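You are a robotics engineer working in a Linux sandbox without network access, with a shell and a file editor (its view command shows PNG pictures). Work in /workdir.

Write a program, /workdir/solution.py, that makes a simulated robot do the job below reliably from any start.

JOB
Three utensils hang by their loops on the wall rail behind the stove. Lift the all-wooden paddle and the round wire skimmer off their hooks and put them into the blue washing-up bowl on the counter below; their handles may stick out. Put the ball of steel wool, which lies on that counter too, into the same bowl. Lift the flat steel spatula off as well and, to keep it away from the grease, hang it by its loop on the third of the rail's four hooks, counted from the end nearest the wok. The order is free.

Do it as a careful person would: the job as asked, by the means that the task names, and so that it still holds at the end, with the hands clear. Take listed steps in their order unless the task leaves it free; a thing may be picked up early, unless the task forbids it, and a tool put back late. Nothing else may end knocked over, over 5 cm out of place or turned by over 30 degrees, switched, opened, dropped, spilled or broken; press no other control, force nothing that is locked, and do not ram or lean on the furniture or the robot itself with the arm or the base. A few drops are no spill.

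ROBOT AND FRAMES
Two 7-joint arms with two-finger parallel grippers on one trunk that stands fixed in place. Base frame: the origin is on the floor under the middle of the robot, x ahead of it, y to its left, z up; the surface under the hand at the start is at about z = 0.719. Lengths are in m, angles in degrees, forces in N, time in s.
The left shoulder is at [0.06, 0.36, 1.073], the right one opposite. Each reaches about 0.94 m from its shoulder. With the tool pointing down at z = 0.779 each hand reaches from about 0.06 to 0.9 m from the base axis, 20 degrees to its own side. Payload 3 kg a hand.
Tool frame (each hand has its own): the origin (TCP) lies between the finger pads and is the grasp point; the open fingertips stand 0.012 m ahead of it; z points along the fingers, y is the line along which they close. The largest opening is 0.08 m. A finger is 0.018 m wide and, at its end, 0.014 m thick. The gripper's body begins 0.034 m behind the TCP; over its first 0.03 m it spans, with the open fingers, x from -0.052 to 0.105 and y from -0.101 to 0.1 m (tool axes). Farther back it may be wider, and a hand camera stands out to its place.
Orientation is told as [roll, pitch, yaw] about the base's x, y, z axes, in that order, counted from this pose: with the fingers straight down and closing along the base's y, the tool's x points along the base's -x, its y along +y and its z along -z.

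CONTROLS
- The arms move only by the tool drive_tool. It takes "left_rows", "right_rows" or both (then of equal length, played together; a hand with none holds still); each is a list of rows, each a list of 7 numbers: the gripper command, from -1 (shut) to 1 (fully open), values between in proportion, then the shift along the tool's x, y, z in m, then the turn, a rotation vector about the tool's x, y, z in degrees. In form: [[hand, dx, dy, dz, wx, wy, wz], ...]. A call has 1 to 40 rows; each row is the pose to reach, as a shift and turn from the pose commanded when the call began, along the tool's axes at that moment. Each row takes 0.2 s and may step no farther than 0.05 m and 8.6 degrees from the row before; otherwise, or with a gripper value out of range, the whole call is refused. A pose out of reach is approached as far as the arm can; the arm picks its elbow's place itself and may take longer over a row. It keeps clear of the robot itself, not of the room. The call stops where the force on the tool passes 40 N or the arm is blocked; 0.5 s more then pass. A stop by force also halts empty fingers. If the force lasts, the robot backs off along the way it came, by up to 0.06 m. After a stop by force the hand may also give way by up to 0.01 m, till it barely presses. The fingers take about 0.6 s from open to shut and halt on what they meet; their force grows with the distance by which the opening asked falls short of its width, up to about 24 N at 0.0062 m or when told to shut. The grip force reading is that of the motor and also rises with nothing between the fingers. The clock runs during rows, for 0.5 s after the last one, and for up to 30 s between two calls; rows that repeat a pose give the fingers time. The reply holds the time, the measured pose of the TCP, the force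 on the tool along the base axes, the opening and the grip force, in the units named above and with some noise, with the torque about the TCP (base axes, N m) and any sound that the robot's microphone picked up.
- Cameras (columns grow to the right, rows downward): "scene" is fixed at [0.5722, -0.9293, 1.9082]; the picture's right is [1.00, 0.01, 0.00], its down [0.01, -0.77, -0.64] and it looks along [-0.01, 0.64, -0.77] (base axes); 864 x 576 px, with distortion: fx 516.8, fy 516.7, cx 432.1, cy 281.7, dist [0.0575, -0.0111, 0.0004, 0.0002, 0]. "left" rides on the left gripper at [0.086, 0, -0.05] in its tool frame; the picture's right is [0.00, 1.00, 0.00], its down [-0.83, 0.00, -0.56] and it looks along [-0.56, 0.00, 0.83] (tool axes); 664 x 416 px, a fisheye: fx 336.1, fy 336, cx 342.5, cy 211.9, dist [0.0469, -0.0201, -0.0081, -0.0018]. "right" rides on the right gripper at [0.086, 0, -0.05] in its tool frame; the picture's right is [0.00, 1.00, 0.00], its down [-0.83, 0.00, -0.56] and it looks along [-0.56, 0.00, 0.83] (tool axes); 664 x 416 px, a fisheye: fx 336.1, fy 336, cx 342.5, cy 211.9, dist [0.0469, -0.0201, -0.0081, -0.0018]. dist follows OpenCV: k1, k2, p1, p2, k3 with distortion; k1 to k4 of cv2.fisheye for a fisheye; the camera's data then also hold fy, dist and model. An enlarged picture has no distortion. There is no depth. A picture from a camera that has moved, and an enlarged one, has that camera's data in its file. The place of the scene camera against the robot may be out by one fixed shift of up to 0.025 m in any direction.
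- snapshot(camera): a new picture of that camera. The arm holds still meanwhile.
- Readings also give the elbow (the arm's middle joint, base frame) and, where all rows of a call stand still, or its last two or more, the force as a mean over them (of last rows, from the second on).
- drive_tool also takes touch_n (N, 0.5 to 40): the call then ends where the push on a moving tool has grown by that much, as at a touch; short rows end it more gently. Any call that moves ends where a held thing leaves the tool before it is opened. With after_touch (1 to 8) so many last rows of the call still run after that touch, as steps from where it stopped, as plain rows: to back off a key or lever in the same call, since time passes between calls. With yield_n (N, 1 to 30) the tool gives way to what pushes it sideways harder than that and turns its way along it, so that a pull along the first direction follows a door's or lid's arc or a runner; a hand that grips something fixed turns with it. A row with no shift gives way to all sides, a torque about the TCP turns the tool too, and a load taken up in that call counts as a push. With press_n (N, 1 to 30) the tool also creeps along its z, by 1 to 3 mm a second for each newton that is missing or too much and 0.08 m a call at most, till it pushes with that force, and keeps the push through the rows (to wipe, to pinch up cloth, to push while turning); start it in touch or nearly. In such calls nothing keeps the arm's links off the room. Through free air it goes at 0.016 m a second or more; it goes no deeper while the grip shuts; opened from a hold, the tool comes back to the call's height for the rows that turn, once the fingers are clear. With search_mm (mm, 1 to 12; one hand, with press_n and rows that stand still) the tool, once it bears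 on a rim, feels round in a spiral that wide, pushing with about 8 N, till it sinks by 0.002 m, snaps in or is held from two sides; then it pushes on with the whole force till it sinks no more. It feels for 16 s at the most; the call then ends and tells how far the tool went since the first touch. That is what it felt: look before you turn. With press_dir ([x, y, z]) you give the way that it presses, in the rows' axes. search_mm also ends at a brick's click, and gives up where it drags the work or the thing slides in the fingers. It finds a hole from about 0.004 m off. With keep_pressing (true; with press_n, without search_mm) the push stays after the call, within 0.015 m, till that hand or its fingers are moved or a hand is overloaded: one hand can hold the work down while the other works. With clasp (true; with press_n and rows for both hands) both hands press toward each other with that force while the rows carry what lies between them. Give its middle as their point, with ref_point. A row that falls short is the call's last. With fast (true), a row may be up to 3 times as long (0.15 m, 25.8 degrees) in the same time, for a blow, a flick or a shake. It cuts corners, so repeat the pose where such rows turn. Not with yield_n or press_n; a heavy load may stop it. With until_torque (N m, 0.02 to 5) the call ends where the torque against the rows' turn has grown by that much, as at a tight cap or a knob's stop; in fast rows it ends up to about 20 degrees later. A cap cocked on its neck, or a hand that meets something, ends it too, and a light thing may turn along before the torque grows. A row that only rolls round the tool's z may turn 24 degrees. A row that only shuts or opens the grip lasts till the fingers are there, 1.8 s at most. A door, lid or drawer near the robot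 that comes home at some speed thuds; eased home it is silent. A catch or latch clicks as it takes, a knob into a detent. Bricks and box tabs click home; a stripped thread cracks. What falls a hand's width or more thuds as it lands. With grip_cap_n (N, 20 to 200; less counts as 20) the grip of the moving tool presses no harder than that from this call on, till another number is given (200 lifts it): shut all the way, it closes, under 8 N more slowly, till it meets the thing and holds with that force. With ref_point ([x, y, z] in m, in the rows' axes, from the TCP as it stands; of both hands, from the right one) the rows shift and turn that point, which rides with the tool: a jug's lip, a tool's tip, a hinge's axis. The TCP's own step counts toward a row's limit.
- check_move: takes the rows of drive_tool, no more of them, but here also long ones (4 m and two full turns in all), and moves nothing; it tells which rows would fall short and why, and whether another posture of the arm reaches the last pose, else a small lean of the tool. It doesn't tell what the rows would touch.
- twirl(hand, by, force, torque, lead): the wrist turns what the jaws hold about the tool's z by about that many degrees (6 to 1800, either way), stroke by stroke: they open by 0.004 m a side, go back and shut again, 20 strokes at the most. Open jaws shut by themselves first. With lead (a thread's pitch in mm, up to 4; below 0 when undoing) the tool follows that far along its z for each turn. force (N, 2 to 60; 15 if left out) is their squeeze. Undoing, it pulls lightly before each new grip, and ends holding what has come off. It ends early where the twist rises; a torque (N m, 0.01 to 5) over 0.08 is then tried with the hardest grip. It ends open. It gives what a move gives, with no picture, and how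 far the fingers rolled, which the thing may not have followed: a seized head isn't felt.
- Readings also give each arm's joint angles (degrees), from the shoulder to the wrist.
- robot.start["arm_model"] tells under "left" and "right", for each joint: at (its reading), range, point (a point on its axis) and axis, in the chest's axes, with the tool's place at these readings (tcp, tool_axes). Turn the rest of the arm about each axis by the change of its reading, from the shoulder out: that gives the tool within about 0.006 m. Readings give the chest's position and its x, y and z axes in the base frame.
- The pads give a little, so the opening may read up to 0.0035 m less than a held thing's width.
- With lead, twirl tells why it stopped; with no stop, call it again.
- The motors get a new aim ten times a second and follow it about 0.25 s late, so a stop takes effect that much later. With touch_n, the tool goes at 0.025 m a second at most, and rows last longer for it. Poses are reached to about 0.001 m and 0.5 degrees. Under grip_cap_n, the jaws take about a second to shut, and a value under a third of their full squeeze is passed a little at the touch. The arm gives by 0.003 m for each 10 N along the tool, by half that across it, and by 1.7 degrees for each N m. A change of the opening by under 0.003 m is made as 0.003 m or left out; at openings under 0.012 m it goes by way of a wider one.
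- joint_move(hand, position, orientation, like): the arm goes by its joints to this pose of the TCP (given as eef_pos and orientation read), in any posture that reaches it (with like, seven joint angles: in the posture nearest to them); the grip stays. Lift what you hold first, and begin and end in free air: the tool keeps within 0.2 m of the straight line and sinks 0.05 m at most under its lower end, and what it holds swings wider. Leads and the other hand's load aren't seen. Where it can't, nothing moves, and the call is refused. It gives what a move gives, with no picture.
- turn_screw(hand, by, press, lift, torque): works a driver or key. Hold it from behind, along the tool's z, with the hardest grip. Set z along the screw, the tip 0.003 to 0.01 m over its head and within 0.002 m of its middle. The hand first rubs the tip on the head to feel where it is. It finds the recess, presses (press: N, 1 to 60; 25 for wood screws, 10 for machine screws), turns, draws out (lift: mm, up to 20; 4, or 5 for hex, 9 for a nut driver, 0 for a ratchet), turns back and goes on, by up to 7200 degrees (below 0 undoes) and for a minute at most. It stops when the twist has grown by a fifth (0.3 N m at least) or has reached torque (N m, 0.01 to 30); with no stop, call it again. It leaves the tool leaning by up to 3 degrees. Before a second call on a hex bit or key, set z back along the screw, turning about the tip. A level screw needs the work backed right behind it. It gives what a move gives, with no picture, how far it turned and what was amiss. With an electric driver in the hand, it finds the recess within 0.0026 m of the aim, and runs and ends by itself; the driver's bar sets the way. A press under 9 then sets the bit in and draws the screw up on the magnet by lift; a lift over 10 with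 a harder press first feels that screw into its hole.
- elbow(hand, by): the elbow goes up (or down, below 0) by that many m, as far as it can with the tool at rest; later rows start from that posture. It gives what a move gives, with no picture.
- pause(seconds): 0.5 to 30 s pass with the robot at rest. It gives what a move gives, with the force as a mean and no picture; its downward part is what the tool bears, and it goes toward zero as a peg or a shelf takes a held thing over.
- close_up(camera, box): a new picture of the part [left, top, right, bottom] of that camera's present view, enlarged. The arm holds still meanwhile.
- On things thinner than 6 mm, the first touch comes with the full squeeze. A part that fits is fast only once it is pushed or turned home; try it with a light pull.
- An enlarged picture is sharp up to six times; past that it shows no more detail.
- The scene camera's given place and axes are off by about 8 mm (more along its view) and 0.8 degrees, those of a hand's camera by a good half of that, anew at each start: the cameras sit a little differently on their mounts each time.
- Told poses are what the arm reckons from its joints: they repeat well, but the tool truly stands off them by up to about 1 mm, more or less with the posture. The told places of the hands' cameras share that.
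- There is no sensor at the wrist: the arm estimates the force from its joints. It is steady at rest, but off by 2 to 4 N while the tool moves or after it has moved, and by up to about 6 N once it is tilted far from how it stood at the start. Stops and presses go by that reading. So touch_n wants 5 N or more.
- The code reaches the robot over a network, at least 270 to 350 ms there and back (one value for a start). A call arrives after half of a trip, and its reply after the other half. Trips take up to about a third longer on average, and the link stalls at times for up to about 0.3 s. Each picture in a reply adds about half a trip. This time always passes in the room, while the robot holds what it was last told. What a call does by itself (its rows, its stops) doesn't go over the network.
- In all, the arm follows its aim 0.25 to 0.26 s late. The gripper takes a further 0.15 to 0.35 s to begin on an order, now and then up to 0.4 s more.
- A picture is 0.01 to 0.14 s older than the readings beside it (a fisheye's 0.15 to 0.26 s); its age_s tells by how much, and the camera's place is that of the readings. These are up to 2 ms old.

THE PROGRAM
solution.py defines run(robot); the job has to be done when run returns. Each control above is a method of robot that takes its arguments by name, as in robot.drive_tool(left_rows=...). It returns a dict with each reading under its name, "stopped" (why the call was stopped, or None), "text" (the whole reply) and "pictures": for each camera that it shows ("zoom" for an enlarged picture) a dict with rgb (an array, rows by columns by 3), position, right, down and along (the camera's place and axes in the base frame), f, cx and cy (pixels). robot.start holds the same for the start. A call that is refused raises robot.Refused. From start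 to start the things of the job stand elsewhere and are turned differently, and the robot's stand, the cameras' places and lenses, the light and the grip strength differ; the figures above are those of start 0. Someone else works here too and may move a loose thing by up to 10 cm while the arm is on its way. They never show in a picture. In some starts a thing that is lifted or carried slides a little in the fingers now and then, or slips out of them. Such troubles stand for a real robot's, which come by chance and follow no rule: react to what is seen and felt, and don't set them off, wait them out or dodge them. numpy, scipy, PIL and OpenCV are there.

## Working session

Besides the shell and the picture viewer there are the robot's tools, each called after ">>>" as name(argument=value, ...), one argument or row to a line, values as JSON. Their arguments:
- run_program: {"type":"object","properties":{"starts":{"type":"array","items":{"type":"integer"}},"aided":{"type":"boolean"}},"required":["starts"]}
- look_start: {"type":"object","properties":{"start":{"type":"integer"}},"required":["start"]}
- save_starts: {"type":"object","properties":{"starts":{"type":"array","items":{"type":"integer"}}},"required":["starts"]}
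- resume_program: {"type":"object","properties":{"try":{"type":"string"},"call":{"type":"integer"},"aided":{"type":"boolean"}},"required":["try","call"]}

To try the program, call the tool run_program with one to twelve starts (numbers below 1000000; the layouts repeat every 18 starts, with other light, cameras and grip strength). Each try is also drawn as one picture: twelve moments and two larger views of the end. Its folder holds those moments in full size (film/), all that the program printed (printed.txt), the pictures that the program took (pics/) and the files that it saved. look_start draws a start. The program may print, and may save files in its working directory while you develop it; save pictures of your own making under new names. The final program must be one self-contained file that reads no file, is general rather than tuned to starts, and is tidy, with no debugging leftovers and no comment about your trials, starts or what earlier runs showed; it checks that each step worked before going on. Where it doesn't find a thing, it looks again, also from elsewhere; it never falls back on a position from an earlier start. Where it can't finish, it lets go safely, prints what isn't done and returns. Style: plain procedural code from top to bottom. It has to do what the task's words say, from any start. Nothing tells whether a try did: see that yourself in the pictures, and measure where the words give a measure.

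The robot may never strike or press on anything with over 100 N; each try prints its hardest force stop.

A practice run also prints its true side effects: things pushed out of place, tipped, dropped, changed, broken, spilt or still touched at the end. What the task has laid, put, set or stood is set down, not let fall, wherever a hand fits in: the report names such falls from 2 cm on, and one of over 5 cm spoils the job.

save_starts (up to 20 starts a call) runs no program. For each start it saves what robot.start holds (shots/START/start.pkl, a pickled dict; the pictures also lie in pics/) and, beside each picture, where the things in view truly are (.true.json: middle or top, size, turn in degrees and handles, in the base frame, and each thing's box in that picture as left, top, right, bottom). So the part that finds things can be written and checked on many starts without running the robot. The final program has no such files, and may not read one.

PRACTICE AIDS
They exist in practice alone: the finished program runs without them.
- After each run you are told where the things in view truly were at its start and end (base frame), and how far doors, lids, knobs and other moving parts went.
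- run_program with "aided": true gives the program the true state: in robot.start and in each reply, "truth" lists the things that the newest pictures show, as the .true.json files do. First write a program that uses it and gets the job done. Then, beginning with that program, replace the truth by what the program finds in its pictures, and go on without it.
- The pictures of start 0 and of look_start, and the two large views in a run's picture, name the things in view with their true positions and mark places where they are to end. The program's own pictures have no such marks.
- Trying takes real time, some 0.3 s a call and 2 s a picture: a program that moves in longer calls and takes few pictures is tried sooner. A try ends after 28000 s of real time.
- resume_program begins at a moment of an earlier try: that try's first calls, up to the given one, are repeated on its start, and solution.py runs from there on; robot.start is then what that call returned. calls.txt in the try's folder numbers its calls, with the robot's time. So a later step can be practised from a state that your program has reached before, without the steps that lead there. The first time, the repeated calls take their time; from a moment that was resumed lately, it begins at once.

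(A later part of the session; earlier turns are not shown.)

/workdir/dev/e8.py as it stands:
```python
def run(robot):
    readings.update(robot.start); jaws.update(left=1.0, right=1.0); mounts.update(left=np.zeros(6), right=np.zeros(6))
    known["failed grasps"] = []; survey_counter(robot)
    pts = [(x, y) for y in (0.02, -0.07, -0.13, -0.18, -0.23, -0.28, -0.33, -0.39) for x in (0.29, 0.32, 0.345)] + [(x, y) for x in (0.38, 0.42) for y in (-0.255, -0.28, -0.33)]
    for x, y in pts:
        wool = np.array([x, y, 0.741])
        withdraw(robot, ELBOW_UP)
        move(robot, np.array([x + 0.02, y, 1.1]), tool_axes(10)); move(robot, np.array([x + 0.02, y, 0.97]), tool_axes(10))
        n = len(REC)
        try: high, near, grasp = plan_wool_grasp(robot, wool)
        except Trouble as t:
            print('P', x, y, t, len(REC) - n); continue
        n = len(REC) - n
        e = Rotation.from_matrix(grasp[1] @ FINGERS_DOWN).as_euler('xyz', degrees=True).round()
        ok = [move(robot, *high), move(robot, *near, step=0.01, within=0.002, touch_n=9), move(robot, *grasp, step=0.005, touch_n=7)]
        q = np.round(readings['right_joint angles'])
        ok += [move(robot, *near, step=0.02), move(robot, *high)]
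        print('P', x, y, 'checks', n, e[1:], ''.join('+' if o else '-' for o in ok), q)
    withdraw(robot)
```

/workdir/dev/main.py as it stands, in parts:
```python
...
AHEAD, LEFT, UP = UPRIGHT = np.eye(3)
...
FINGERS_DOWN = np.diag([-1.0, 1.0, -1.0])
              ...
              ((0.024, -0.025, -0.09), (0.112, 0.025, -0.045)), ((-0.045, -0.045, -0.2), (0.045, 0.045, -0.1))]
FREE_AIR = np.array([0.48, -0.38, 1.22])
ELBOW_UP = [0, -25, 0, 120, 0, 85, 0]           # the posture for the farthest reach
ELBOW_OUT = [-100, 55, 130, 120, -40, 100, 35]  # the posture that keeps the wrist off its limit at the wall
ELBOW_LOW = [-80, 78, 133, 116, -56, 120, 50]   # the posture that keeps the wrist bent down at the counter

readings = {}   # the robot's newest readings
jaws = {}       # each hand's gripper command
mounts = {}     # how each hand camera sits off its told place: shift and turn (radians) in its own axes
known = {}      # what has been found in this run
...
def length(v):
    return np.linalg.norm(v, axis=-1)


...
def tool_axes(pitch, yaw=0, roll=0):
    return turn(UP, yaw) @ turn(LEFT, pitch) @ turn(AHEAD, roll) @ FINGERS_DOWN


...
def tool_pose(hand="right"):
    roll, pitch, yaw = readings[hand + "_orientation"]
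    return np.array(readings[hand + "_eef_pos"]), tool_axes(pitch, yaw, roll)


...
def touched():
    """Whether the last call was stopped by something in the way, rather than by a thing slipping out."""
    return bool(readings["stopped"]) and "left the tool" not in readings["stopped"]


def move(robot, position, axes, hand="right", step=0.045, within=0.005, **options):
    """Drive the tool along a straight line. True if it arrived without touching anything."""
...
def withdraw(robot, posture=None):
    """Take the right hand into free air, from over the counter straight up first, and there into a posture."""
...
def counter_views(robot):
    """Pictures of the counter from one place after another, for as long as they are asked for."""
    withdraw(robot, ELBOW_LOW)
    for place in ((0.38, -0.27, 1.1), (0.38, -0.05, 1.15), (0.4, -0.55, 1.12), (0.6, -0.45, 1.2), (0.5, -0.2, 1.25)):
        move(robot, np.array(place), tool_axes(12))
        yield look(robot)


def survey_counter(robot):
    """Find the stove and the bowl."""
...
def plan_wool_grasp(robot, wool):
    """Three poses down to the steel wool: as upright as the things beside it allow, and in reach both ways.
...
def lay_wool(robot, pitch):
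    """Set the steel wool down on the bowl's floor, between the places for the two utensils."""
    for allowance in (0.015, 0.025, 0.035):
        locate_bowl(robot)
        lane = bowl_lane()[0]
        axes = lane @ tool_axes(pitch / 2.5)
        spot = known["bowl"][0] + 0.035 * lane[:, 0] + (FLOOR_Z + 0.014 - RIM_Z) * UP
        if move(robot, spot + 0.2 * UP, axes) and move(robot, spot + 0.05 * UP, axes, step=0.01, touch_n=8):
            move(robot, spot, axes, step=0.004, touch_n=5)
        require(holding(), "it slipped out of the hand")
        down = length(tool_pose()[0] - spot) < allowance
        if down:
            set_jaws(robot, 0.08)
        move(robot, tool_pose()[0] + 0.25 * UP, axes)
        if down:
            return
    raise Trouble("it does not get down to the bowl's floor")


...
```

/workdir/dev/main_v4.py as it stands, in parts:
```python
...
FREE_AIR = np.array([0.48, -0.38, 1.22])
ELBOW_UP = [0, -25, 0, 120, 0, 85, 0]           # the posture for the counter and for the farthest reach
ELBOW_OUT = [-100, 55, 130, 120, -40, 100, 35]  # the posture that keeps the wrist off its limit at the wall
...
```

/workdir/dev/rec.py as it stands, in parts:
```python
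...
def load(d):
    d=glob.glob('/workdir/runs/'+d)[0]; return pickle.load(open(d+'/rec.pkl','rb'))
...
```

```bash
cd /workdir && grep -c joint_move runs/025_start1/calls.txt; grep -B1 joint_move runs/025_start1/calls.txt | grep -v '^--' | head -16 | paste - - ; cat > dev/e18.py <<'E'

def run(robot):
    readings.update(robot.start); jaws.update(left=1.0, right=1.0)
    def show(t):
        print(t, readings['t'], readings['right_eef_pos'], np.round(readings['right_joint angles']).astype(int).tolist(), readings['right_elbow'], readings['stopped'])
    withdraw(robot); show('free')
    for like in (ELBOW_LOW, ELBOW_OUT, ELBOW_LOW, ELBOW_UP, ELBOW_OUT, ELBOW_LOW):
        try:
            readings.update(robot.joint_move(hand="right", position=FREE_AIR.tolist(), orientation=[0, 0, 0], like=like)); show(like)
        except robot.Refused as x: print('refused', like, x)
    for by in (-0.1, -0.1, 0.2):
        readings.update(robot.elbow(hand="right", by=by)); show(by)
    for like in (ELBOW_UP, ELBOW_LOW):
        withdraw(robot, like); show(like)
        for p, a in (((0.402, -0.405, 1.1), 10), ((0.402, -0.405, 0.97), 10), ((0.382, -0.405, 0.956), 0), ((0.34, -0.3, 0.9), 0), ((0.34, -0.3, 1.1), 0), (FREE_AIR, 0)):
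            move(robot, np.array(p), tool_axes(a)); show(a)
E
cat dev/main.py dev/e18.py > solution.py
```

```text
15
1 1.9 s drive_tool	2 7.2 s joint_move
7 15.3 s drive_tool	8 16.4 s joint_move
15 26.2 s drive_tool	16 27.4 s joint_move
27 57.3 s drive_tool	28 58.4 s joint_move
39 88.0 s drive_tool	40 89.2 s joint_move
51 116.7 s drive_tool	52 117.9 s joint_move
63 145.1 s drive_tool	64 146.2 s joint_move
75 172.7 s drive_tool	76 173.8 s joint_move
```

>>> run_program(
  starts=[0],
  aided=true,
)

```text
start 0: the program ran to its end; ended at 60 s after 26 calls; force stops 0; side effects: none; picture: runs/026_start0/film.png
truly, at the start (base frame, m): wooden rice paddle middle [0.858, -0.42, 1.222], turned -90.0 degrees; washing up bowl middle [0.637, -0.428, 0.794], turned -91.0 degrees; noodle skimmer middle [0.859, -0.29, 1.21], turned -90.0 degrees; steel scourer middle [0.342, -0.567, 0.737], turned -148.0 degrees; wok spatula middle [0.858, -0.16, 1.217], turned -90.0 degrees; utensil peg three top [0.858, -0.42, 1.383], turned -90.0 degrees
truly, at the end (base frame, m): wooden rice paddle middle [0.858, -0.42, 1.222], turned -90.0 degrees; washing up bowl middle [0.637, -0.428, 0.794], turned -91.0 degrees; noodle skimmer middle [0.859, -0.29, 1.21], turned -90.0 degrees; steel scourer middle [0.342, -0.567, 0.737], turned -148.0 degrees; wok spatula middle [0.858, -0.16, 1.217], turned -90.0 degrees; utensil peg three top [0.858, -0.42, 1.383], turned -90.0 degrees; sticky rice pot middle [0.58, -0.055, 0.943], turned 0.0 degrees
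truly, parts that move: right ring knob turns from 0 (shut) to 160 (open) degrees: -0 at the start, -0 to -0 on the way, -0 at the end
83, 0] [0.0009, -0.3771, 1.3936] None
[-80, 78, 133, 116, -56, 120, 50] 7.3 [0.4794, -0.3798, 1.2203] [-82, 75, 132, 116, -54, 118, 49] [0.16, -0.64, 1.2081] None
[-100, 55, 130, 120, -40, 100, 35] 8.9 [0.4802, -0.3796, 1.2205] [-101, 55, 129, 119, -40, 100, 35] [0.0782, -0.598, 1.2959] None
[-80, 78, 133, 116, -56, 120, 50] 9.9 [0.4801, -0.3797, 1.2205] [-101, 55, 129, 119, -40, 100, 35] [0.0782, -0.598, 1.2959] None
[0, -25, 0, 120, 0, 85, 0] 15.8 [0.4799, -0.3801, 1.2202] [-1, -25, -1, 122, 0, 83, -2] [0.0021, -0.3611, 1.394] None
[-100, 55, 130, 120, -40, 100, 35] 20.6 [0.4799, -0.38, 1.2204] [-101, 56, 129, 119, -40, 101, 35] [0.079, -0.5991, 1.2942] None
[-80, 78, 133, 116, -56, 120, 50] 21.7 [0.4801, -0.3799, 1.2202] [-101, 56, 129, 119, -40, 101, 35] [0.0801, -0.599, 1.2951] None
-0.1 23.3 [0.4804, -0.38, 1.2204] [-81, 76, 132, 116, -55, 119, 49] [0.1669, -0.641, 1.2021] None
-0.1 25.0 [0.4807, -0.3795, 1.2202] [-58, 96, 145, 113, -70, 142, 62] [0.272, -0.6072, 1.1042] None
0.2 27.1 [0.4797, -0.3803, 1.2198] [-104, 52, 130, 119, -38, 98, 33] [0.068, -0.5871, 1.307] None
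[0, -25, 0, 120, 0, 85, 0] 33.3 [0.4802, -0.3801, 1.2197] [-1, -25, -2, 122, -1, 83, -2] [0.0009, -0.3611, 1.3938] None
10 34.9 [0.4014, -0.404, 1.0998] [-3, -32, -4, 143, -3, 78, -5] [-0.035, -0.3609, 1.3849] None
10 36.4 [0.4019, -0.4047, 0.9707] [-3, -22, -4, 156, -3, 56, -4] [0.02, -0.365, 1.397] None
0 37.6 [0.3825, -0.4051, 0.9553] [-4, -30, -5, 167, -4, 43, -5] [-0.0249, -0.362, 1.388] None
0 39.8 [0.3403, -0.3006, 0.9008] [-22, -34, 46, 174, 40, 39, -15] [-0.0402, -0.256, 1.3661] None
0 41.8 [0.3394, -0.2994, 1.0994] [-23, -58, 28, 156, 24, 80, -12] [-0.1359, -0.233, 1.3008] None
0 43.6 [0.4793, -0.3807, 1.2215] [-37, -29, 27, 122, 12, 84, -14] [0.0128, -0.277, 1.3851] None
[-80, 78, 133, 116, -56, 120, 50] 49.2 [0.4799, -0.3801, 1.2192] [-82, 75, 132, 116, -55, 118, 49] [0.161, -0.64, 1.2069] None
10 50.9 [0.4018, -0.4057, 1.1011] [-100, 82, 125, 137, -50, 113, 47] [0.076, -0.6729, 1.1661] None
10 52.4 [0.4016, -0.4041, 0.9702] [-106, 82, 108, 149, -63, 100, 45] [0.051, -0.6791, 1.1401] None
0 53.7 [0.3821, -0.4053, 0.9556] [-118, 83, 108, 160, -71, 89, 43] [-0.0171, -0.671, 1.1381] None
0 56.0 [0.3396, -0.2998, 0.9001] [-121, 44, 118, 172, -55, 49, 48] [0.023, -0.5641, 1.3249] None
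0 57.9 [0.3393, -0.3009, 1.1001] [-122, 64, 144, 155, -32, 85, 44] [-0.034, -0.6041, 1.269] None
0 59.7 [0.4805, -0.3798, 1.2207] [-111, 46, 132, 120, -33, 94, 28] [0.0491, -0.5601, 1.331] None
```

```bash
cd /workdir/dev && sed -i 's|    withdraw(robot, ELBOW_LOW)\n    for place|XX|' main.py && python3 - <<'E'
s=open('main.py').read()
s=s.replace('''    withdraw(robot, ELBOW_LOW)
    for place in''','''    withdraw(robot, ELBOW_UP)
    for place in''')
open('main.py','w').write(s)
E
cat > e16.py <<'E'

def run(robot):
    readings.update(robot.start); jaws.update(left=1.0, right=1.0); mounts.update(left=np.zeros(6), right=np.zeros(6))
    known["failed grasps"] = []; survey_counter(robot)
    rg = np.array(robot.start['arm_model']['right']['range'])
    front, right_end, _ = known['stove']; print('stove', front, right_end)
    for dx, dy in [(-0.04, 0.22), (-0.058, 0.158), (-0.046, 0.1), (-0.037, 0.044), (-0.042, 0.01), (-0.05, 0.03), (-0.063, 0.068), (-0.063, 0.032), (-0.048, -0.017)]:
      for posture in (ELBOW_UP, ELBOW_LOW):
        wool = np.array([front + dx, right_end + dy, 0.741])
        withdraw(robot, ELBOW_UP)
        if posture is ELBOW_LOW: withdraw(robot, ELBOW_LOW)
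        else:
            move(robot, np.array([wool[0] + 0.02, wool[1], 1.1]), tool_axes(10))
        move(robot, np.array([wool[0] + 0.02, wool[1], 0.97 if posture is ELBOW_UP else 1.1]), tool_axes(10))
        try: high, near, grasp = plan_wool_grasp(robot, wool)
        except Trouble as t:
            print('P', wool[:2].round(3), t); continue
        e = Rotation.from_matrix(grasp[1] @ FINGERS_DOWN).as_euler('xyz', degrees=True).round()
        s = ''; m = []; q6 = []
        for p, o in ((high, {}), (near, dict(step=0.01, within=0.002, touch_n=9)), (grasp, dict(step=0.005, touch_n=7)), (near, dict(step=0.02)), (high, {}), ((high[0] + 0.04 * UP, high[1]), {}), ((FREE_AIR, tool_axes(0)), {})):
            s += '+' if move(robot, *p, **o) else 'T%.0f%s' % (1e3 * length(tool_pose()[0] - p[0]), '!' * ('limit' in readings['stopped'])) if touched() else '-'
            q = np.array(readings['right_joint angles']); mm = np.minimum(q - rg[:, 0], rg[:, 1] - q)
            m.append((int(mm.min()), int(mm.argmin() + 1))); q6.append(q[5])
            if p is grasp: qg = q.round().astype(int).tolist()
        print('U' if posture is ELBOW_UP else 'L', wool[:2].round(3), e[1:], s, min(m), 'q6min', round(min(q6)), qg, 'end q2', round(q[1]))
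    withdraw(robot)
E
cd .. && cat dev/main.py dev/e16.py > solution.py
```

```text
(no output)
```

>>> run_program(
  starts=[0,4],
  aided=true,
)

```text
start 0: the program ran to its end; ended at 619 s after 269 calls; force stops 0; side effects: none; picture: runs/027_start0/film.png
truly, at the start (base frame, m): wooden rice paddle middle [0.858, -0.42, 1.222], turned -90.0 degrees; washing up bowl middle [0.637, -0.428, 0.794], turned -91.0 degrees; noodle skimmer middle [0.859, -0.29, 1.21], turned -90.0 degrees; steel scourer middle [0.342, -0.567, 0.737], turned -148.0 degrees; wok spatula middle [0.858, -0.16, 1.217], turned -90.0 degrees; utensil peg three top [0.858, -0.42, 1.383], turned -90.0 degrees
truly, at the end (base frame, m): wooden rice paddle middle [0.858, -0.42, 1.222], turned -90.0 degrees; washing up bowl middle [0.637, -0.428, 0.794], turned -91.0 degrees; noodle skimmer middle [0.859, -0.29, 1.21], turned -90.0 degrees; steel scourer middle [0.342, -0.567, 0.737], turned -148.0 degrees; wok spatula middle [0.858, -0.16, 1.217], turned -90.0 degrees; utensil peg three top [0.858, -0.42, 1.383], turned -90.0 degrees; sticky rice pot middle [0.58, -0.055, 0.943], turned 0.0 degrees
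truly, parts that move: right ring knob turns from 0 (shut) to 160 (open) degrees: -0 at the start, -0 to -0 on the way, -0 at the end; left ring knob turns from 0 (shut) to 160 (open) degrees: -0 at the start, -0 to -0 on the way, -0 at the end; stove cupboard right door turns from 0 (shut) to 105 (open) degrees: 0 at the start, 0 to 0 on the way, 0 at the end
stove 0.3820000000000001 -0.2049999999999994
U [0.342 0.015] [-30.   0.] +++++++ (22, 6) q6min -10 [109, 47, -44, 146, -5, -10, 83] end q2 -53
L [0.342 0.015] [-30.   0.] +++++++ (22, 6) q6min -10 [-72, -47, 141, 145, 14, -10, 66] end q2 57
U [ 0.324 -0.047] [-35.   0.] +++++++ (12, 2) q6min 26 [-27, -86, 126, 144, 113, 32, 8] end q2 -35
L [ 0.324 -0.047] [-35.   0.] +++++++ (0, 7) q6min 69 [-37, 94, 64, 153, -146, 100, 118] end q2 79
U [ 0.336 -0.105] [-20.   0.] +++++++ (16, 4) q6min 24 [-49, -62, 126, 148, 115, 28, -21] end q2 -31
L [ 0.336 -0.105] [-20.   0.] +++++++ (0, 7) q6min 68 [-44, 72, 65, 154, -124, 71, 117] end q2 77
U [ 0.345 -0.161] [-25.   0.] ++-++++ (0, 6) q6min -33 [-89, -40, 141, 167, -4, -33, 65] end q2 -29
P [ 0.345 -0.161] there is no room to grasp it
U [ 0.34  -0.195] [-20.   0.] +++++++ (6, 4) q6min 21 [-56, -57, 128, 156, 130, 28, -45] end q2 -31
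P [ 0.34  -0.195] there is no room to grasp it
U [ 0.332 -0.175] [-10.   0.] +++++++ (7, 4) q6min 25 [-61, -49, 127, 155, 113, 30, -37] end q2 -31
L [ 0.332 -0.175] [-10.   0.] +++++++ (4, 4) q6min -24 [-106, -33, 139, 164, -40, -24, 78] end q2 48
U [ 0.319 -0.137] [-5.  0.] +++++++ (1, 7) q6min 7 [13, 26, 13, 151, -93, 8, 118] end q2 -25
L [ 0.319 -0.137] [-5.  0.] +++++++ (13, 7) q6min 59 [-50, 67, 64, 154, -109, 59, 105] end q2 71
U [ 0.319 -0.173] [-5.  0.] +++++++ (0, 7) q6min 7 [-8, 28, 27, 153, -103, 14, 118] end q2 -31
L [ 0.319 -0.173] [-5.  0.] +++++++ (3, 3) q6min 1 [-93, -31, 150, 153, 103, 10, -42] end q2 -28
U [ 0.334 -0.222] [-5. 60.] +++++++ (3, 4) q6min -18 [4, 27, 27, 166, 32, -18, -64] end q2 -26
L [ 0.334 -0.222] [ 0. 60.] +T28+++++ (4, 4) q6min 7 [-9, 26, 17, 155, -90, 7, 37] end q2 -25

start 4: the program ran to its end; ended at 647 s after 232 calls; force stops 0; side effects: none; picture: runs/027_start4/film.png
truly, at the start (base frame, m): wooden rice paddle middle [0.908, -0.37, 1.222], turned -90.0 degrees; washing up bowl middle [0.637, -0.417, 0.794], turned 99.0 degrees; noodle skimmer middle [0.909, -0.24, 1.21], turned -90.0 degrees; steel scourer middle [0.375, -0.449, 0.737], turned -26.0 degrees; wok spatula middle [0.908, -0.11, 1.217], turned -90.0 degrees; utensil peg three top [0.908, -0.37, 1.383], turned -90.0 degrees
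truly, at the end (base frame, m): wooden rice paddle middle [0.908, -0.37, 1.222], turned -90.0 degrees; washing up bowl middle [0.637, -0.417, 0.794], turned 99.0 degrees; noodle skimmer middle [0.909, -0.24, 1.21], turned -90.0 degrees; steel scourer middle [0.375, -0.449, 0.737], turned -26.0 degrees; wok spatula middle [0.908, -0.11, 1.217], turned -90.0 degrees; utensil peg three top [0.908, -0.37, 1.383], turned -90.0 degrees
truly, parts that move: right ring knob turns from 0 (shut) to 160 (open) degrees: -0 at the start, -0 to -0 on the way, -0 at the end; left ring knob turns from 0 (shut) to 160 (open) degrees: -0 at the start, -0 to -0 on the way, -0 at the end; stove cupboard left door turns from 0 (shut) to 105 (open) degrees: 0 at the start, 0 to 0 on the way, 0 at the end; stove cupboard right door turns from 0 (shut) to 105 (open) degrees: 0 at the start, 0 to 0 on the way, 0 at the end
stove 0.43200000000000016 -0.16499999999999937
U [0.392 0.055] [-30.   0.] +++++++ (0, 7) q6min -4 [97, 47, -42, 132, -36, -4, 104] end q2 -36
L [0.392 0.055] [-30.   0.] +++++++ (0, 7) q6min 71 [-19, 87, 70, 130, -128, 86, 117] end q2 81
U [ 0.374 -0.007] [-35.   0.] +++++++ (17, 6) q6min -16 [110, 52, -46, 146, 0, -16, 80] end q2 -52
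L [ 0.374 -0.007] [-35.   0.] +++++++ (0, 7) q6min 71 [-29, 88, 68, 142, -138, 92, 119] end q2 80
U [ 0.386 -0.065] [-25.   0.] +++++++ (14, 6) q6min -19 [93, 44, -43, 150, -20, -19, 81] end q2 -46
L [ 0.386 -0.065] [-25.   0.] +++++++ (0, 7) q6min 71 [-37, 74, 66, 145, -126, 73, 117] end q2 81
U [ 0.395 -0.121] [-25.   0.] +++++++ (0, 7) q6min 41 [-50, 76, 65, 151, -131, 72, 111] end q2 78
L [ 0.395 -0.121] [-25.   0.] +++++++ (3, 7) q6min 67 [-49, 74, 64, 151, -131, 71, 112] end q2 76
U [ 0.39  -0.155] [-20.   0.] +++++++ (0, 7) q6min 41 [-42, 51, 58, 150, -121, 48, 118] end q2 64
L [ 0.39  -0.155] [-20.   0.] +++++++ (12, 7) q6min 65 [-55, 71, 64, 153, -127, 65, 107] end q2 72
U [ 0.382 -0.135] [-20.   0.] +++++++ (0, 7) q6min 41 [-40, 54, 59, 149, -120, 51, 119] end q2 65
L [ 0.382 -0.135] [-20.   0.] +++++++ (8, 7) q6min 64 [-50, 69, 64, 151, -124, 64, 110] end q2 72
U [ 0.369 -0.097] [-5.  0.] +++++++ (21, 4) q6min 2 [32, 27, -1, 147, -58, 2, 89] end q2 -25
L [ 0.369 -0.097] [-5.  0.] +++++++ (17, 7) q6min 59 [-43, 69, 65, 144, -103, 59, 101] end q2 72
U [ 0.369 -0.133] [-5.  0.] +++++++ (17, 4) q6min -1 [33, 26, -7, 150, -65, -1, 91] end q2 -25
L [ 0.369 -0.133] [-5.  0.] +++++++ (21, 7) q6min 62 [-51, 71, 65, 148, -107, 62, 98] end q2 72
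U [ 0.384 -0.182] [-20.   0.] +++++++ (1, 7) q6min 39 [-55, 61, 61, 154, -126, 56, 110] end q2 64
L [ 0.384 -0.182] [-20.   0.] +++++++ (12, 4) q6min 67 [-63, 73, 63, 155, -130, 67, 102] end q2 72
```

```bash
cd /workdir && python3 - <<'E'
import glob,pickle,collections
import numpy as np
rows=[]
for f in sorted(glob.glob('runs/021_start*/rec.pkl')):
    st,R=pickle.load(open(f,'rb')); q=st['right_joint angles']
    for n,kw,r,where in R:
        if n=='joint_move': rows.append((kw['like'][0],tuple(np.round(q[:3]).astype(int).tolist()),tuple(np.round(r['right_joint angles'][:3]).astype(int).tolist())))
        if 'right_joint angles' in r: q=r['right_joint angles']
for k in sorted(set(rows)):
    if abs(k[1][0]-k[0])<70 : print(k)
print([r[2]['text'][:300] for r in R if r[0]=='joint_move'][-1])
E
```

```text
(-100, (-104, 53, 130), (-102, 55, 129))
(-100, (-104, 54, 130), (-102, 55, 129))
(-100, (-103, 54, 130), (-102, 55, 129))
(-100, (-103, 54, 130), (-101, 55, 129))
(-100, (-98, 58, 129), (-101, 56, 129))
(-100, (-98, 59, 129), (-101, 55, 129))
(-100, (-97, 59, 129), (-101, 55, 129))
(-100, (-97, 59, 129), (-101, 56, 129))
(-100, (-97, 60, 129), (-101, 55, 129))
(-100, (-96, 59, 129), (-101, 56, 129))
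(-100, (-93, 63, 129), (-101, 55, 129))
(-100, (-93, 64, 129), (-101, 55, 129))
(-100, (-92, 64, 129), (-101, 55, 129))
(-100, (-60, -37, 42), (-101, 55, 129))
(0, (-25, -26, 18), (-2, -25, -1))
(0, (-3, -25, 0), (-1, -25, -2))
(0, (-3, -25, 0), (-1, -25, -1))
(0, (-2, -25, 0), (-3, -25, 0))
(0, (-2, -25, 0), (-2, -25, 0))
t: 259.6
left_eef_pos: [0.6944, 0.0784, 1.4101]
left_orientation: [-0.3, -64.2, -49.5]
left_ft_force: [1.8, 0.6, -1.5]
left_torque: [-0.14, -0.16, -0.32]
left_finger_gap: 0.08
left_finger_force: 0.0
left_joint angles: [57.2, 1.5, -37.2, 90.9, 48.7, 37.2, -55.1]
left_elbow: [0.1421, 0.3249, 1.3871]
r
```

```bash
cd /workdir/dev && python3 - <<'E'
s=open('main.py').read()
def rep(a,b):
    global s
    assert s.count(a)==1,(s.count(a),a)
    s=s.replace(a,b)
rep('''ELBOW_LOW = [-80, 78, 133, 116, -56, 120, 50]   # the posture that keeps the wrist bent down at the counter
''','')
rep("# the posture for the farthest reach","# the posture for the counter and for the farthest reach")
rep('''    """Set the steel wool down on the bowl's floor, between the places for the two utensils."""
''','''    """Set the steel wool down between the places for the two utensils, with the forearm high above the rim."""
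    if readings["right_elbow"][2] < HIGH_ELBOW_Z:
        readings.update(robot.elbow(hand="right", by=HIGH_ELBOW_Z + 0.02 - readings["right_elbow"][2]))
''')
rep("FREE_AIR = np.array([0.48, -0.38, 1.22])","FREE_AIR, HIGH_ELBOW_Z = np.array([0.48, -0.38, 1.22]), 1.32")
open('main.py','w').write(s)
E
cd .. && cat dev/main.py dev/debug.py > solution.py
```

```text
(no output)
```

>>> run_program(
  starts=[5,23,12,30,2,3,9,15,6,110],
  aided=true,
)

```text
start 5: the program ran to its end; ended at 342 s after 176 calls; force stops 0; side effects: none; picture: runs/028_start5/film.png
truly, at the start (base frame, m): wooden rice paddle middle [0.908, -0.37, 1.222], turned -90.0 degrees; washing up bowl middle [0.627, -0.314, 0.794], turned 179.0 degrees; noodle skimmer middle [0.909, -0.24, 1.21], turned -90.0 degrees; steel scourer middle [0.39, -0.15, 0.737], turned -1.0 degrees; wok spatula middle [0.908, -0.11, 1.217], turned -90.0 degrees; utensil peg three top [0.908, -0.37, 1.383], turned -90.0 degrees
truly, at the end (base frame, m): wooden rice paddle middle [0.642, -0.353, 0.8], turned -88.0 degrees; washing up bowl middle [0.627, -0.314, 0.794], turned 179.0 degrees; noodle skimmer middle [0.649, -0.272, 0.804], turned -94.0 degrees; steel scourer middle [0.655, -0.312, 0.741], turned -14.0 degrees; wok spatula middle [0.909, -0.371, 1.217], turned -90.0 degrees; utensil peg three top [0.908, -0.37, 1.383], turned -90.0 degrees
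truly, parts that move: extractor fan switch turns from -10 (shut) to 10 (open) degrees: -10 at the start, -10 to -10 on the way, -10 at the end; right ring knob turns from 0 (shut) to 160 (open) degrees: -0 at the start, -0 to -0 on the way, -0 at the end; stove cupboard right door turns from 0 (shut) to 105 (open) degrees: 0 at the start, 0 to 0 on the way, 0 at the end; left ring knob turns from 0 (shut) to 160 (open) degrees: -0 at the start, -0 to -0 on the way, -0 at the end
The steel wool: it has been moved.
The steel wool is in the bowl.
The paddle is in the bowl.
The skimmer is in the bowl.
The spatula is on the third hook.

start 23: the program ran to its end; ended at 302 s after 154 calls; force stops 0; side effects: none; picture: runs/028_start23/film.png
truly, at the start (base frame, m): wooden rice paddle middle [0.908, -0.37, 1.222], turned -90.0 degrees; washing up bowl middle [0.627, -0.314, 0.794], turned 179.0 degrees; noodle skimmer middle [0.909, -0.24, 1.21], turned -90.0 degrees; steel scourer middle [0.39, -0.15, 0.737], turned -1.0 degrees; wok spatula middle [0.908, -0.11, 1.217], turned -90.0 degrees; utensil peg three top [0.908, -0.37, 1.383], turned -90.0 degrees
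truly, at the end (base frame, m): wooden rice paddle middle [0.647, -0.354, 0.801], turned -88.0 degrees; washing up bowl middle [0.627, -0.314, 0.794], turned 179.0 degrees; noodle skimmer middle [0.659, -0.276, 0.807], turned -94.0 degrees; steel scourer middle [0.653, -0.315, 0.741], turned -3.0 degrees; wok spatula middle [0.909, -0.369, 1.217], turned -90.0 degrees; utensil peg three top [0.908, -0.37, 1.383], turned -90.0 degrees
truly, parts that move: extractor fan switch turns from -10 (shut) to 10 (open) degrees: -10 at the start, -10 to -10 on the way, -10 at the end; right ring knob turns from 0 (shut) to 160 (open) degrees: -0 at the start, -0 to -0 on the way, -0 at the end; stove cupboard right door turns from 0 (shut) to 105 (open) degrees: 0 at the start, 0 to 0 on the way, 0 at the end
The steel wool is in the bowl.
The paddle is in the bowl.
The skimmer is in the bowl.
The spatula is on the third hook.

start 12: the program ran to its end; ended at 293 s after 153 calls; force stops 0; side effects: none; picture: runs/028_start12/film.png
truly, at the start (base frame, m): wooden rice paddle middle [0.908, -0.37, 1.222], turned -90.0 degrees; washing up bowl middle [0.641, -0.406, 0.794], turned 105.0 degrees; noodle skimmer middle [0.909, -0.24, 1.21], turned -90.0 degrees; steel scourer middle [0.396, -0.116, 0.737], turned -11.0 degrees; wok spatula middle [0.908, -0.11, 1.217], turned -90.0 degrees; utensil peg three top [0.908, -0.37, 1.383], turned -90.0 degrees
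truly, at the end (base frame, m): wooden rice paddle middle [0.685, -0.433, 0.814], turned -72.0 degrees; washing up bowl middle [0.641, -0.406, 0.794], turned 105.0 degrees; noodle skimmer middle [0.663, -0.357, 0.813], turned -79.0 degrees; steel scourer middle [0.668, -0.398, 0.741], turned 3.0 degrees; wok spatula middle [0.907, -0.369, 1.217], turned -90.0 degrees; utensil peg three top [0.908, -0.37, 1.383], turned -90.0 degrees
truly, parts that move: extractor fan switch turns from -10 (shut) to 10 (open) degrees: -10 at the start, -10 to -10 on the way, -10 at the end; right ring knob turns from 0 (shut) to 160 (open) degrees: -0 at the start, -0 to -0 on the way, -0 at the end; stove cupboard right door turns from 0 (shut) to 105 (open) degrees: 0 at the start, 0 to 0 on the way, 0 at the end
The steel wool is in the bowl.
The paddle is in the bowl.
The skimmer is in the bowl.
The spatula is on the third hook.

start 30: the program ran to its end; ended at 288 s after 152 calls; force stops 0; side effects: none; picture: runs/028_start30/film.png
truly, at the start (base frame, m): wooden rice paddle middle [0.908, -0.37, 1.222], turned -90.0 degrees; washing up bowl middle [0.641, -0.406, 0.794], turned 105.0 degrees; noodle skimmer middle [0.909, -0.24, 1.21], turned -90.0 degrees; steel scourer middle [0.396, -0.116, 0.737], turned -11.0 degrees; wok spatula middle [0.908, -0.11, 1.217], turned -90.0 degrees; utensil peg three top [0.908, -0.37, 1.383], turned -90.0 degrees
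truly, at the end (base frame, m): wooden rice paddle middle [0.675, -0.438, 0.811], turned -72.0 degrees; washing up bowl middle [0.641, -0.406, 0.794], turned 105.0 degrees; noodle skimmer middle [0.663, -0.356, 0.813], turned -78.0 degrees; steel scourer middle [0.672, -0.396, 0.741], turned 10.0 degrees; wok spatula middle [0.908, -0.369, 1.217], turned -90.0 degrees; utensil peg three top [0.908, -0.37, 1.383], turned -90.0 degrees
truly, parts that move: extractor fan switch turns from -10 (shut) to 10 (open) degrees: -10 at the start, -10 to -10 on the way, -10 at the end; right ring knob turns from 0 (shut) to 160 (open) degrees: -0 at the start, -0 to -0 on the way, -0 at the end; stove cupboard right door turns from 0 (shut) to 105 (open) degrees: 0 at the start, 0 to 0 on the way, 0 at the end
The steel wool is in the bowl.
The paddle is in the bowl.
The skimmer is in the bowl.
The spatula is on the third hook.

start 2: the program ran to its end; ended at 302 s after 153 calls; force stops 0; side effects: none; picture: runs/028_start2/film.png
truly, at the start (base frame, m): wooden rice paddle middle [0.908, -0.37, 1.222], turned -90.0 degrees; washing up bowl middle [0.657, -0.432, 0.794], turned -10.0 degrees; noodle skimmer middle [0.909, -0.24, 1.21], turned -90.0 degrees; steel scourer middle [0.374, -0.002, 0.737], turned 42.0 degrees; wok spatula middle [0.908, -0.11, 1.217], turned -90.0 degrees; utensil peg three top [0.908, -0.37, 1.383], turned -90.0 degrees
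truly, at the end (base frame, m): wooden rice paddle middle [0.669, -0.476, 0.801], turned -98.0 degrees; washing up bowl middle [0.657, -0.432, 0.794], turned -10.0 degrees; noodle skimmer middle [0.694, -0.399, 0.807], turned -104.0 degrees; steel scourer middle [0.681, -0.437, 0.741], turned 34.0 degrees; wok spatula middle [0.908, -0.371, 1.217], turned -90.0 degrees; utensil peg three top [0.908, -0.37, 1.383], turned -90.0 degrees
truly, parts that move: extractor fan switch turns from -10 (shut) to 10 (open) degrees: -10 at the start, -10 to -10 on the way, -10 at the end; right ring knob turns from 0 (shut) to 160 (open) degrees: -0 at the start, -0 to -0 on the way, -0 at the end; left ring knob turns from 0 (shut) to 160 (open) degrees: -0 at the start, -0 to -0 on the way, -0 at the end; stove cupboard right door turns from 0 (shut) to 105 (open) degrees: 0 at the start, 0 to 0 on the way, 0 at the end; stove cupboard left door turns from 0 (shut) to 105 (open) degrees: 0 at the start, 0 to 0 on the way, 0 at the end
The steel wool is in the bowl.
The paddle is in the bowl.
The skimmer is in the bowl.
The spatula is on the third hook.

start 3: the program ran to its end; ended at 308 s after 152 calls; force stops 0; side effects: none; picture: runs/028_start3/film.png
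truly, at the start (base frame, m): wooden rice paddle middle [0.958, -0.42, 1.222], turned -90.0 degrees; washing up bowl middle [0.67, -0.361, 0.794], turned 0.0 degrees; noodle skimmer middle [0.959, -0.29, 1.21], turned -90.0 degrees; steel scourer middle [0.437, -0.111, 0.737], turned 17.0 degrees; wok spatula middle [0.958, -0.16, 1.217], turned -90.0 degrees; utensil peg three top [0.958, -0.42, 1.383], turned -90.0 degrees
truly, at the end (base frame, m): wooden rice paddle middle [0.691, -0.4, 0.801], turned -87.0 degrees; washing up bowl middle [0.67, -0.361, 0.794], turned 0.0 degrees; noodle skimmer middle [0.698, -0.319, 0.806], turned -94.0 degrees; steel scourer middle [0.701, -0.358, 0.741], turned 15.0 degrees; wok spatula middle [0.958, -0.422, 1.217], turned -90.0 degrees; utensil peg three top [0.958, -0.42, 1.383], turned -90.0 degrees
truly, parts that move: extractor fan switch turns from -10 (shut) to 10 (open) degrees: -10 at the start, -10 to -10 on the way, -10 at the end; right ring knob turns from 0 (shut) to 160 (open) degrees: -0 at the start, -0 to -0 on the way, -0 at the end; stove cupboard right door turns from 0 (shut) to 105 (open) degrees: 0 at the start, 0 to 0 on the way, 0 at the end; left ring knob turns from 0 (shut) to 160 (open) degrees: -0 at the start, -0 to -0 on the way, -0 at the end
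The steel wool is in the bowl.
The paddle is in the bowl.
The skimmer is in the bowl.
The spatula is on the third hook.

start 9: the program ran to its end; ended at 288 s after 150 calls; force stops 0; side effects: none; picture: runs/028_start9/film.png
truly, at the start (base frame, m): wooden rice paddle middle [0.858, -0.42, 1.222], turned -90.0 degrees; washing up bowl middle [0.627, -0.44, 0.794], turned 4.0 degrees; noodle skimmer middle [0.859, -0.29, 1.21], turned -90.0 degrees; steel scourer middle [0.319, -0.142, 0.737], turned -99.0 degrees; wok spatula middle [0.858, -0.16, 1.217], turned -90.0 degrees; utensil peg three top [0.858, -0.42, 1.383], turned -90.0 degrees
truly, at the end (base frame, m): wooden rice paddle middle [0.644, -0.48, 0.799], turned -82.0 degrees; washing up bowl middle [0.627, -0.44, 0.794], turned 4.0 degrees; noodle skimmer middle [0.653, -0.401, 0.806], turned -88.0 degrees; steel scourer middle [0.653, -0.438, 0.741], turned -96.0 degrees; wok spatula middle [0.859, -0.419, 1.217], turned -90.0 degrees; utensil peg three top [0.858, -0.42, 1.383], turned -90.0 degrees; sticky rice pot middle [0.58, -0.055, 0.943], turned 0.0 degrees
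truly, parts that move: extractor fan switch turns from -10 (shut) to 10 (open) degrees: -10 at the start, -10 to -10 on the way, -10 at the end; right ring knob turns from 0 (shut) to 160 (open) degrees: -0 at the start, -0 to -0 on the way, -0 at the end; stove cupboard right door turns from 0 (shut) to 105 (open) degrees: 0 at the start, 0 to 0 on the way, 0 at the end
The steel wool is in the bowl.
The paddle is in the bowl.
The skimmer is in the bowl.
The spatula is on the third hook.

start 15: the program ran to its end; ended at 309 s after 153 calls; force stops 0; side effects: none; picture: runs/028_start15/film.png
truly, at the start (base frame, m): wooden rice paddle middle [0.858, -0.42, 1.222], turned -90.0 degrees; washing up bowl middle [0.54, -0.472, 0.794], turned -89.0 degrees; noodle skimmer middle [0.859, -0.29, 1.21], turned -90.0 degrees; steel scourer middle [0.319, -0.178, 0.737], turned -124.0 degrees; wok spatula middle [0.858, -0.16, 1.217], turned -90.0 degrees; utensil peg three top [0.858, -0.42, 1.383], turned -90.0 degrees
truly, at the end (base frame, m): wooden rice paddle middle [0.576, -0.51, 0.814], turned -85.0 degrees; washing up bowl middle [0.54, -0.472, 0.794], turned -89.0 degrees; noodle skimmer middle [0.585, -0.431, 0.817], turned -92.0 degrees; steel scourer middle [0.57, -0.47, 0.741], turned -124.0 degrees; wok spatula middle [0.858, -0.42, 1.217], turned -90.0 degrees; utensil peg three top [0.858, -0.42, 1.383], turned -90.0 degrees; sticky rice pot middle [0.58, -0.055, 0.943], turned 0.0 degrees
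truly, parts that move: extractor fan switch turns from -10 (shut) to 10 (open) degrees: -10 at the start, -10 to -10 on the way, -10 at the end; right ring knob turns from 0 (shut) to 160 (open) degrees: -0 at the start, -0 to -0 on the way, -0 at the end; stove cupboard right door turns from 0 (shut) to 105 (open) degrees: 0 at the start, 0 to 0 on the way, 0 at the end
The steel wool is in the bowl.
The paddle is in the bowl.
The skimmer is in the bowl.
The spatula is on the third hook.

start 6: the program ran to its end; ended at 293 s after 150 calls; force stops 0; side effects: none; picture: runs/028_start6/film.png
truly, at the start (base frame, m): wooden rice paddle middle [0.858, -0.37, 1.222], turned -90.0 degrees; washing up bowl middle [0.585, -0.335, 0.794], turned -2.0 degrees; noodle skimmer middle [0.859, -0.24, 1.21], turned -90.0 degrees; steel scourer middle [0.334, -0.227, 0.737], turned 99.0 degrees; wok spatula middle [0.858, -0.11, 1.217], turned -90.0 degrees; utensil peg three top [0.858, -0.37, 1.383], turned -90.0 degrees
truly, at the end (base frame, m): wooden rice paddle middle [0.602, -0.378, 0.801], turned -90.0 degrees; washing up bowl middle [0.585, -0.335, 0.794], turned -2.0 degrees; noodle skimmer middle [0.615, -0.297, 0.806], turned -95.0 degrees; steel scourer middle [0.617, -0.336, 0.741], turned 99.0 degrees; wok spatula middle [0.858, -0.37, 1.217], turned -90.0 degrees; utensil peg three top [0.858, -0.37, 1.383], turned -90.0 degrees
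truly, parts that move: extractor fan switch turns from -10 (shut) to 10 (open) degrees: -10 at the start, -10 to -10 on the way, -10 at the end; right ring knob turns from 0 (shut) to 160 (open) degrees: -0 at the start, -0 to -0 on the way, -0 at the end; stove cupboard right door turns from 0 (shut) to 105 (open) degrees: 0 at the start, 0 to 0 on the way, 0 at the end
The steel wool is in the bowl.
The paddle is in the bowl.
The skimmer is in the bowl.
The spatula is on the third hook.

start 110: the program ran to its end; ended at 302 s after 149 calls; force stops 0; side effects: none; picture: runs/028_start110/film.png
truly, at the start (base frame, m): wooden rice paddle middle [0.908, -0.37, 1.222], turned -90.0 degrees; washing up bowl middle [0.657, -0.432, 0.794], turned -10.0 degrees; noodle skimmer middle [0.909, -0.24, 1.21], turned -90.0 degrees; steel scourer middle [0.374, -0.002, 0.737], turned 42.0 degrees; wok spatula middle [0.908, -0.11, 1.217], turned -90.0 degrees; utensil peg three top [0.908, -0.37, 1.383], turned -90.0 degrees
truly, at the end (base frame, m): wooden rice paddle middle [0.67, -0.475, 0.801], turned -98.0 degrees; washing up bowl middle [0.657, -0.432, 0.794], turned -10.0 degrees; noodle skimmer middle [0.684, -0.397, 0.804], turned -103.0 degrees; steel scourer middle [0.682, -0.439, 0.741], turned 37.0 degrees; wok spatula middle [0.909, -0.37, 1.217], turned -90.0 degrees; utensil peg three top [0.908, -0.37, 1.383], turned -90.0 degrees
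truly, parts that move: extractor fan switch turns from -10 (shut) to 10 (open) degrees: -10 at the start, -10 to -10 on the way, -10 at the end; right ring knob turns from 0 (shut) to 160 (open) degrees: -0 at the start, -0 to -0 on the way, -0 at the end; left ring knob turns from 0 (shut) to 160 (open) degrees: -0 at the start, -0 to -0 on the way, -0 at the end; stove cupboard right door turns from 0 (shut) to 105 (open) degrees: 0 at the start, 0 to 0 on the way, 0 at the end; stove cupboard left door turns from 0 (shut) to 105 (open) degrees: 0 at the start, 0 to 0 on the way, 0 at the end
The steel wool is in the bowl.
The paddle is in the bowl.
The skimmer is in the bowl.
The spatula is on the third hook.
```

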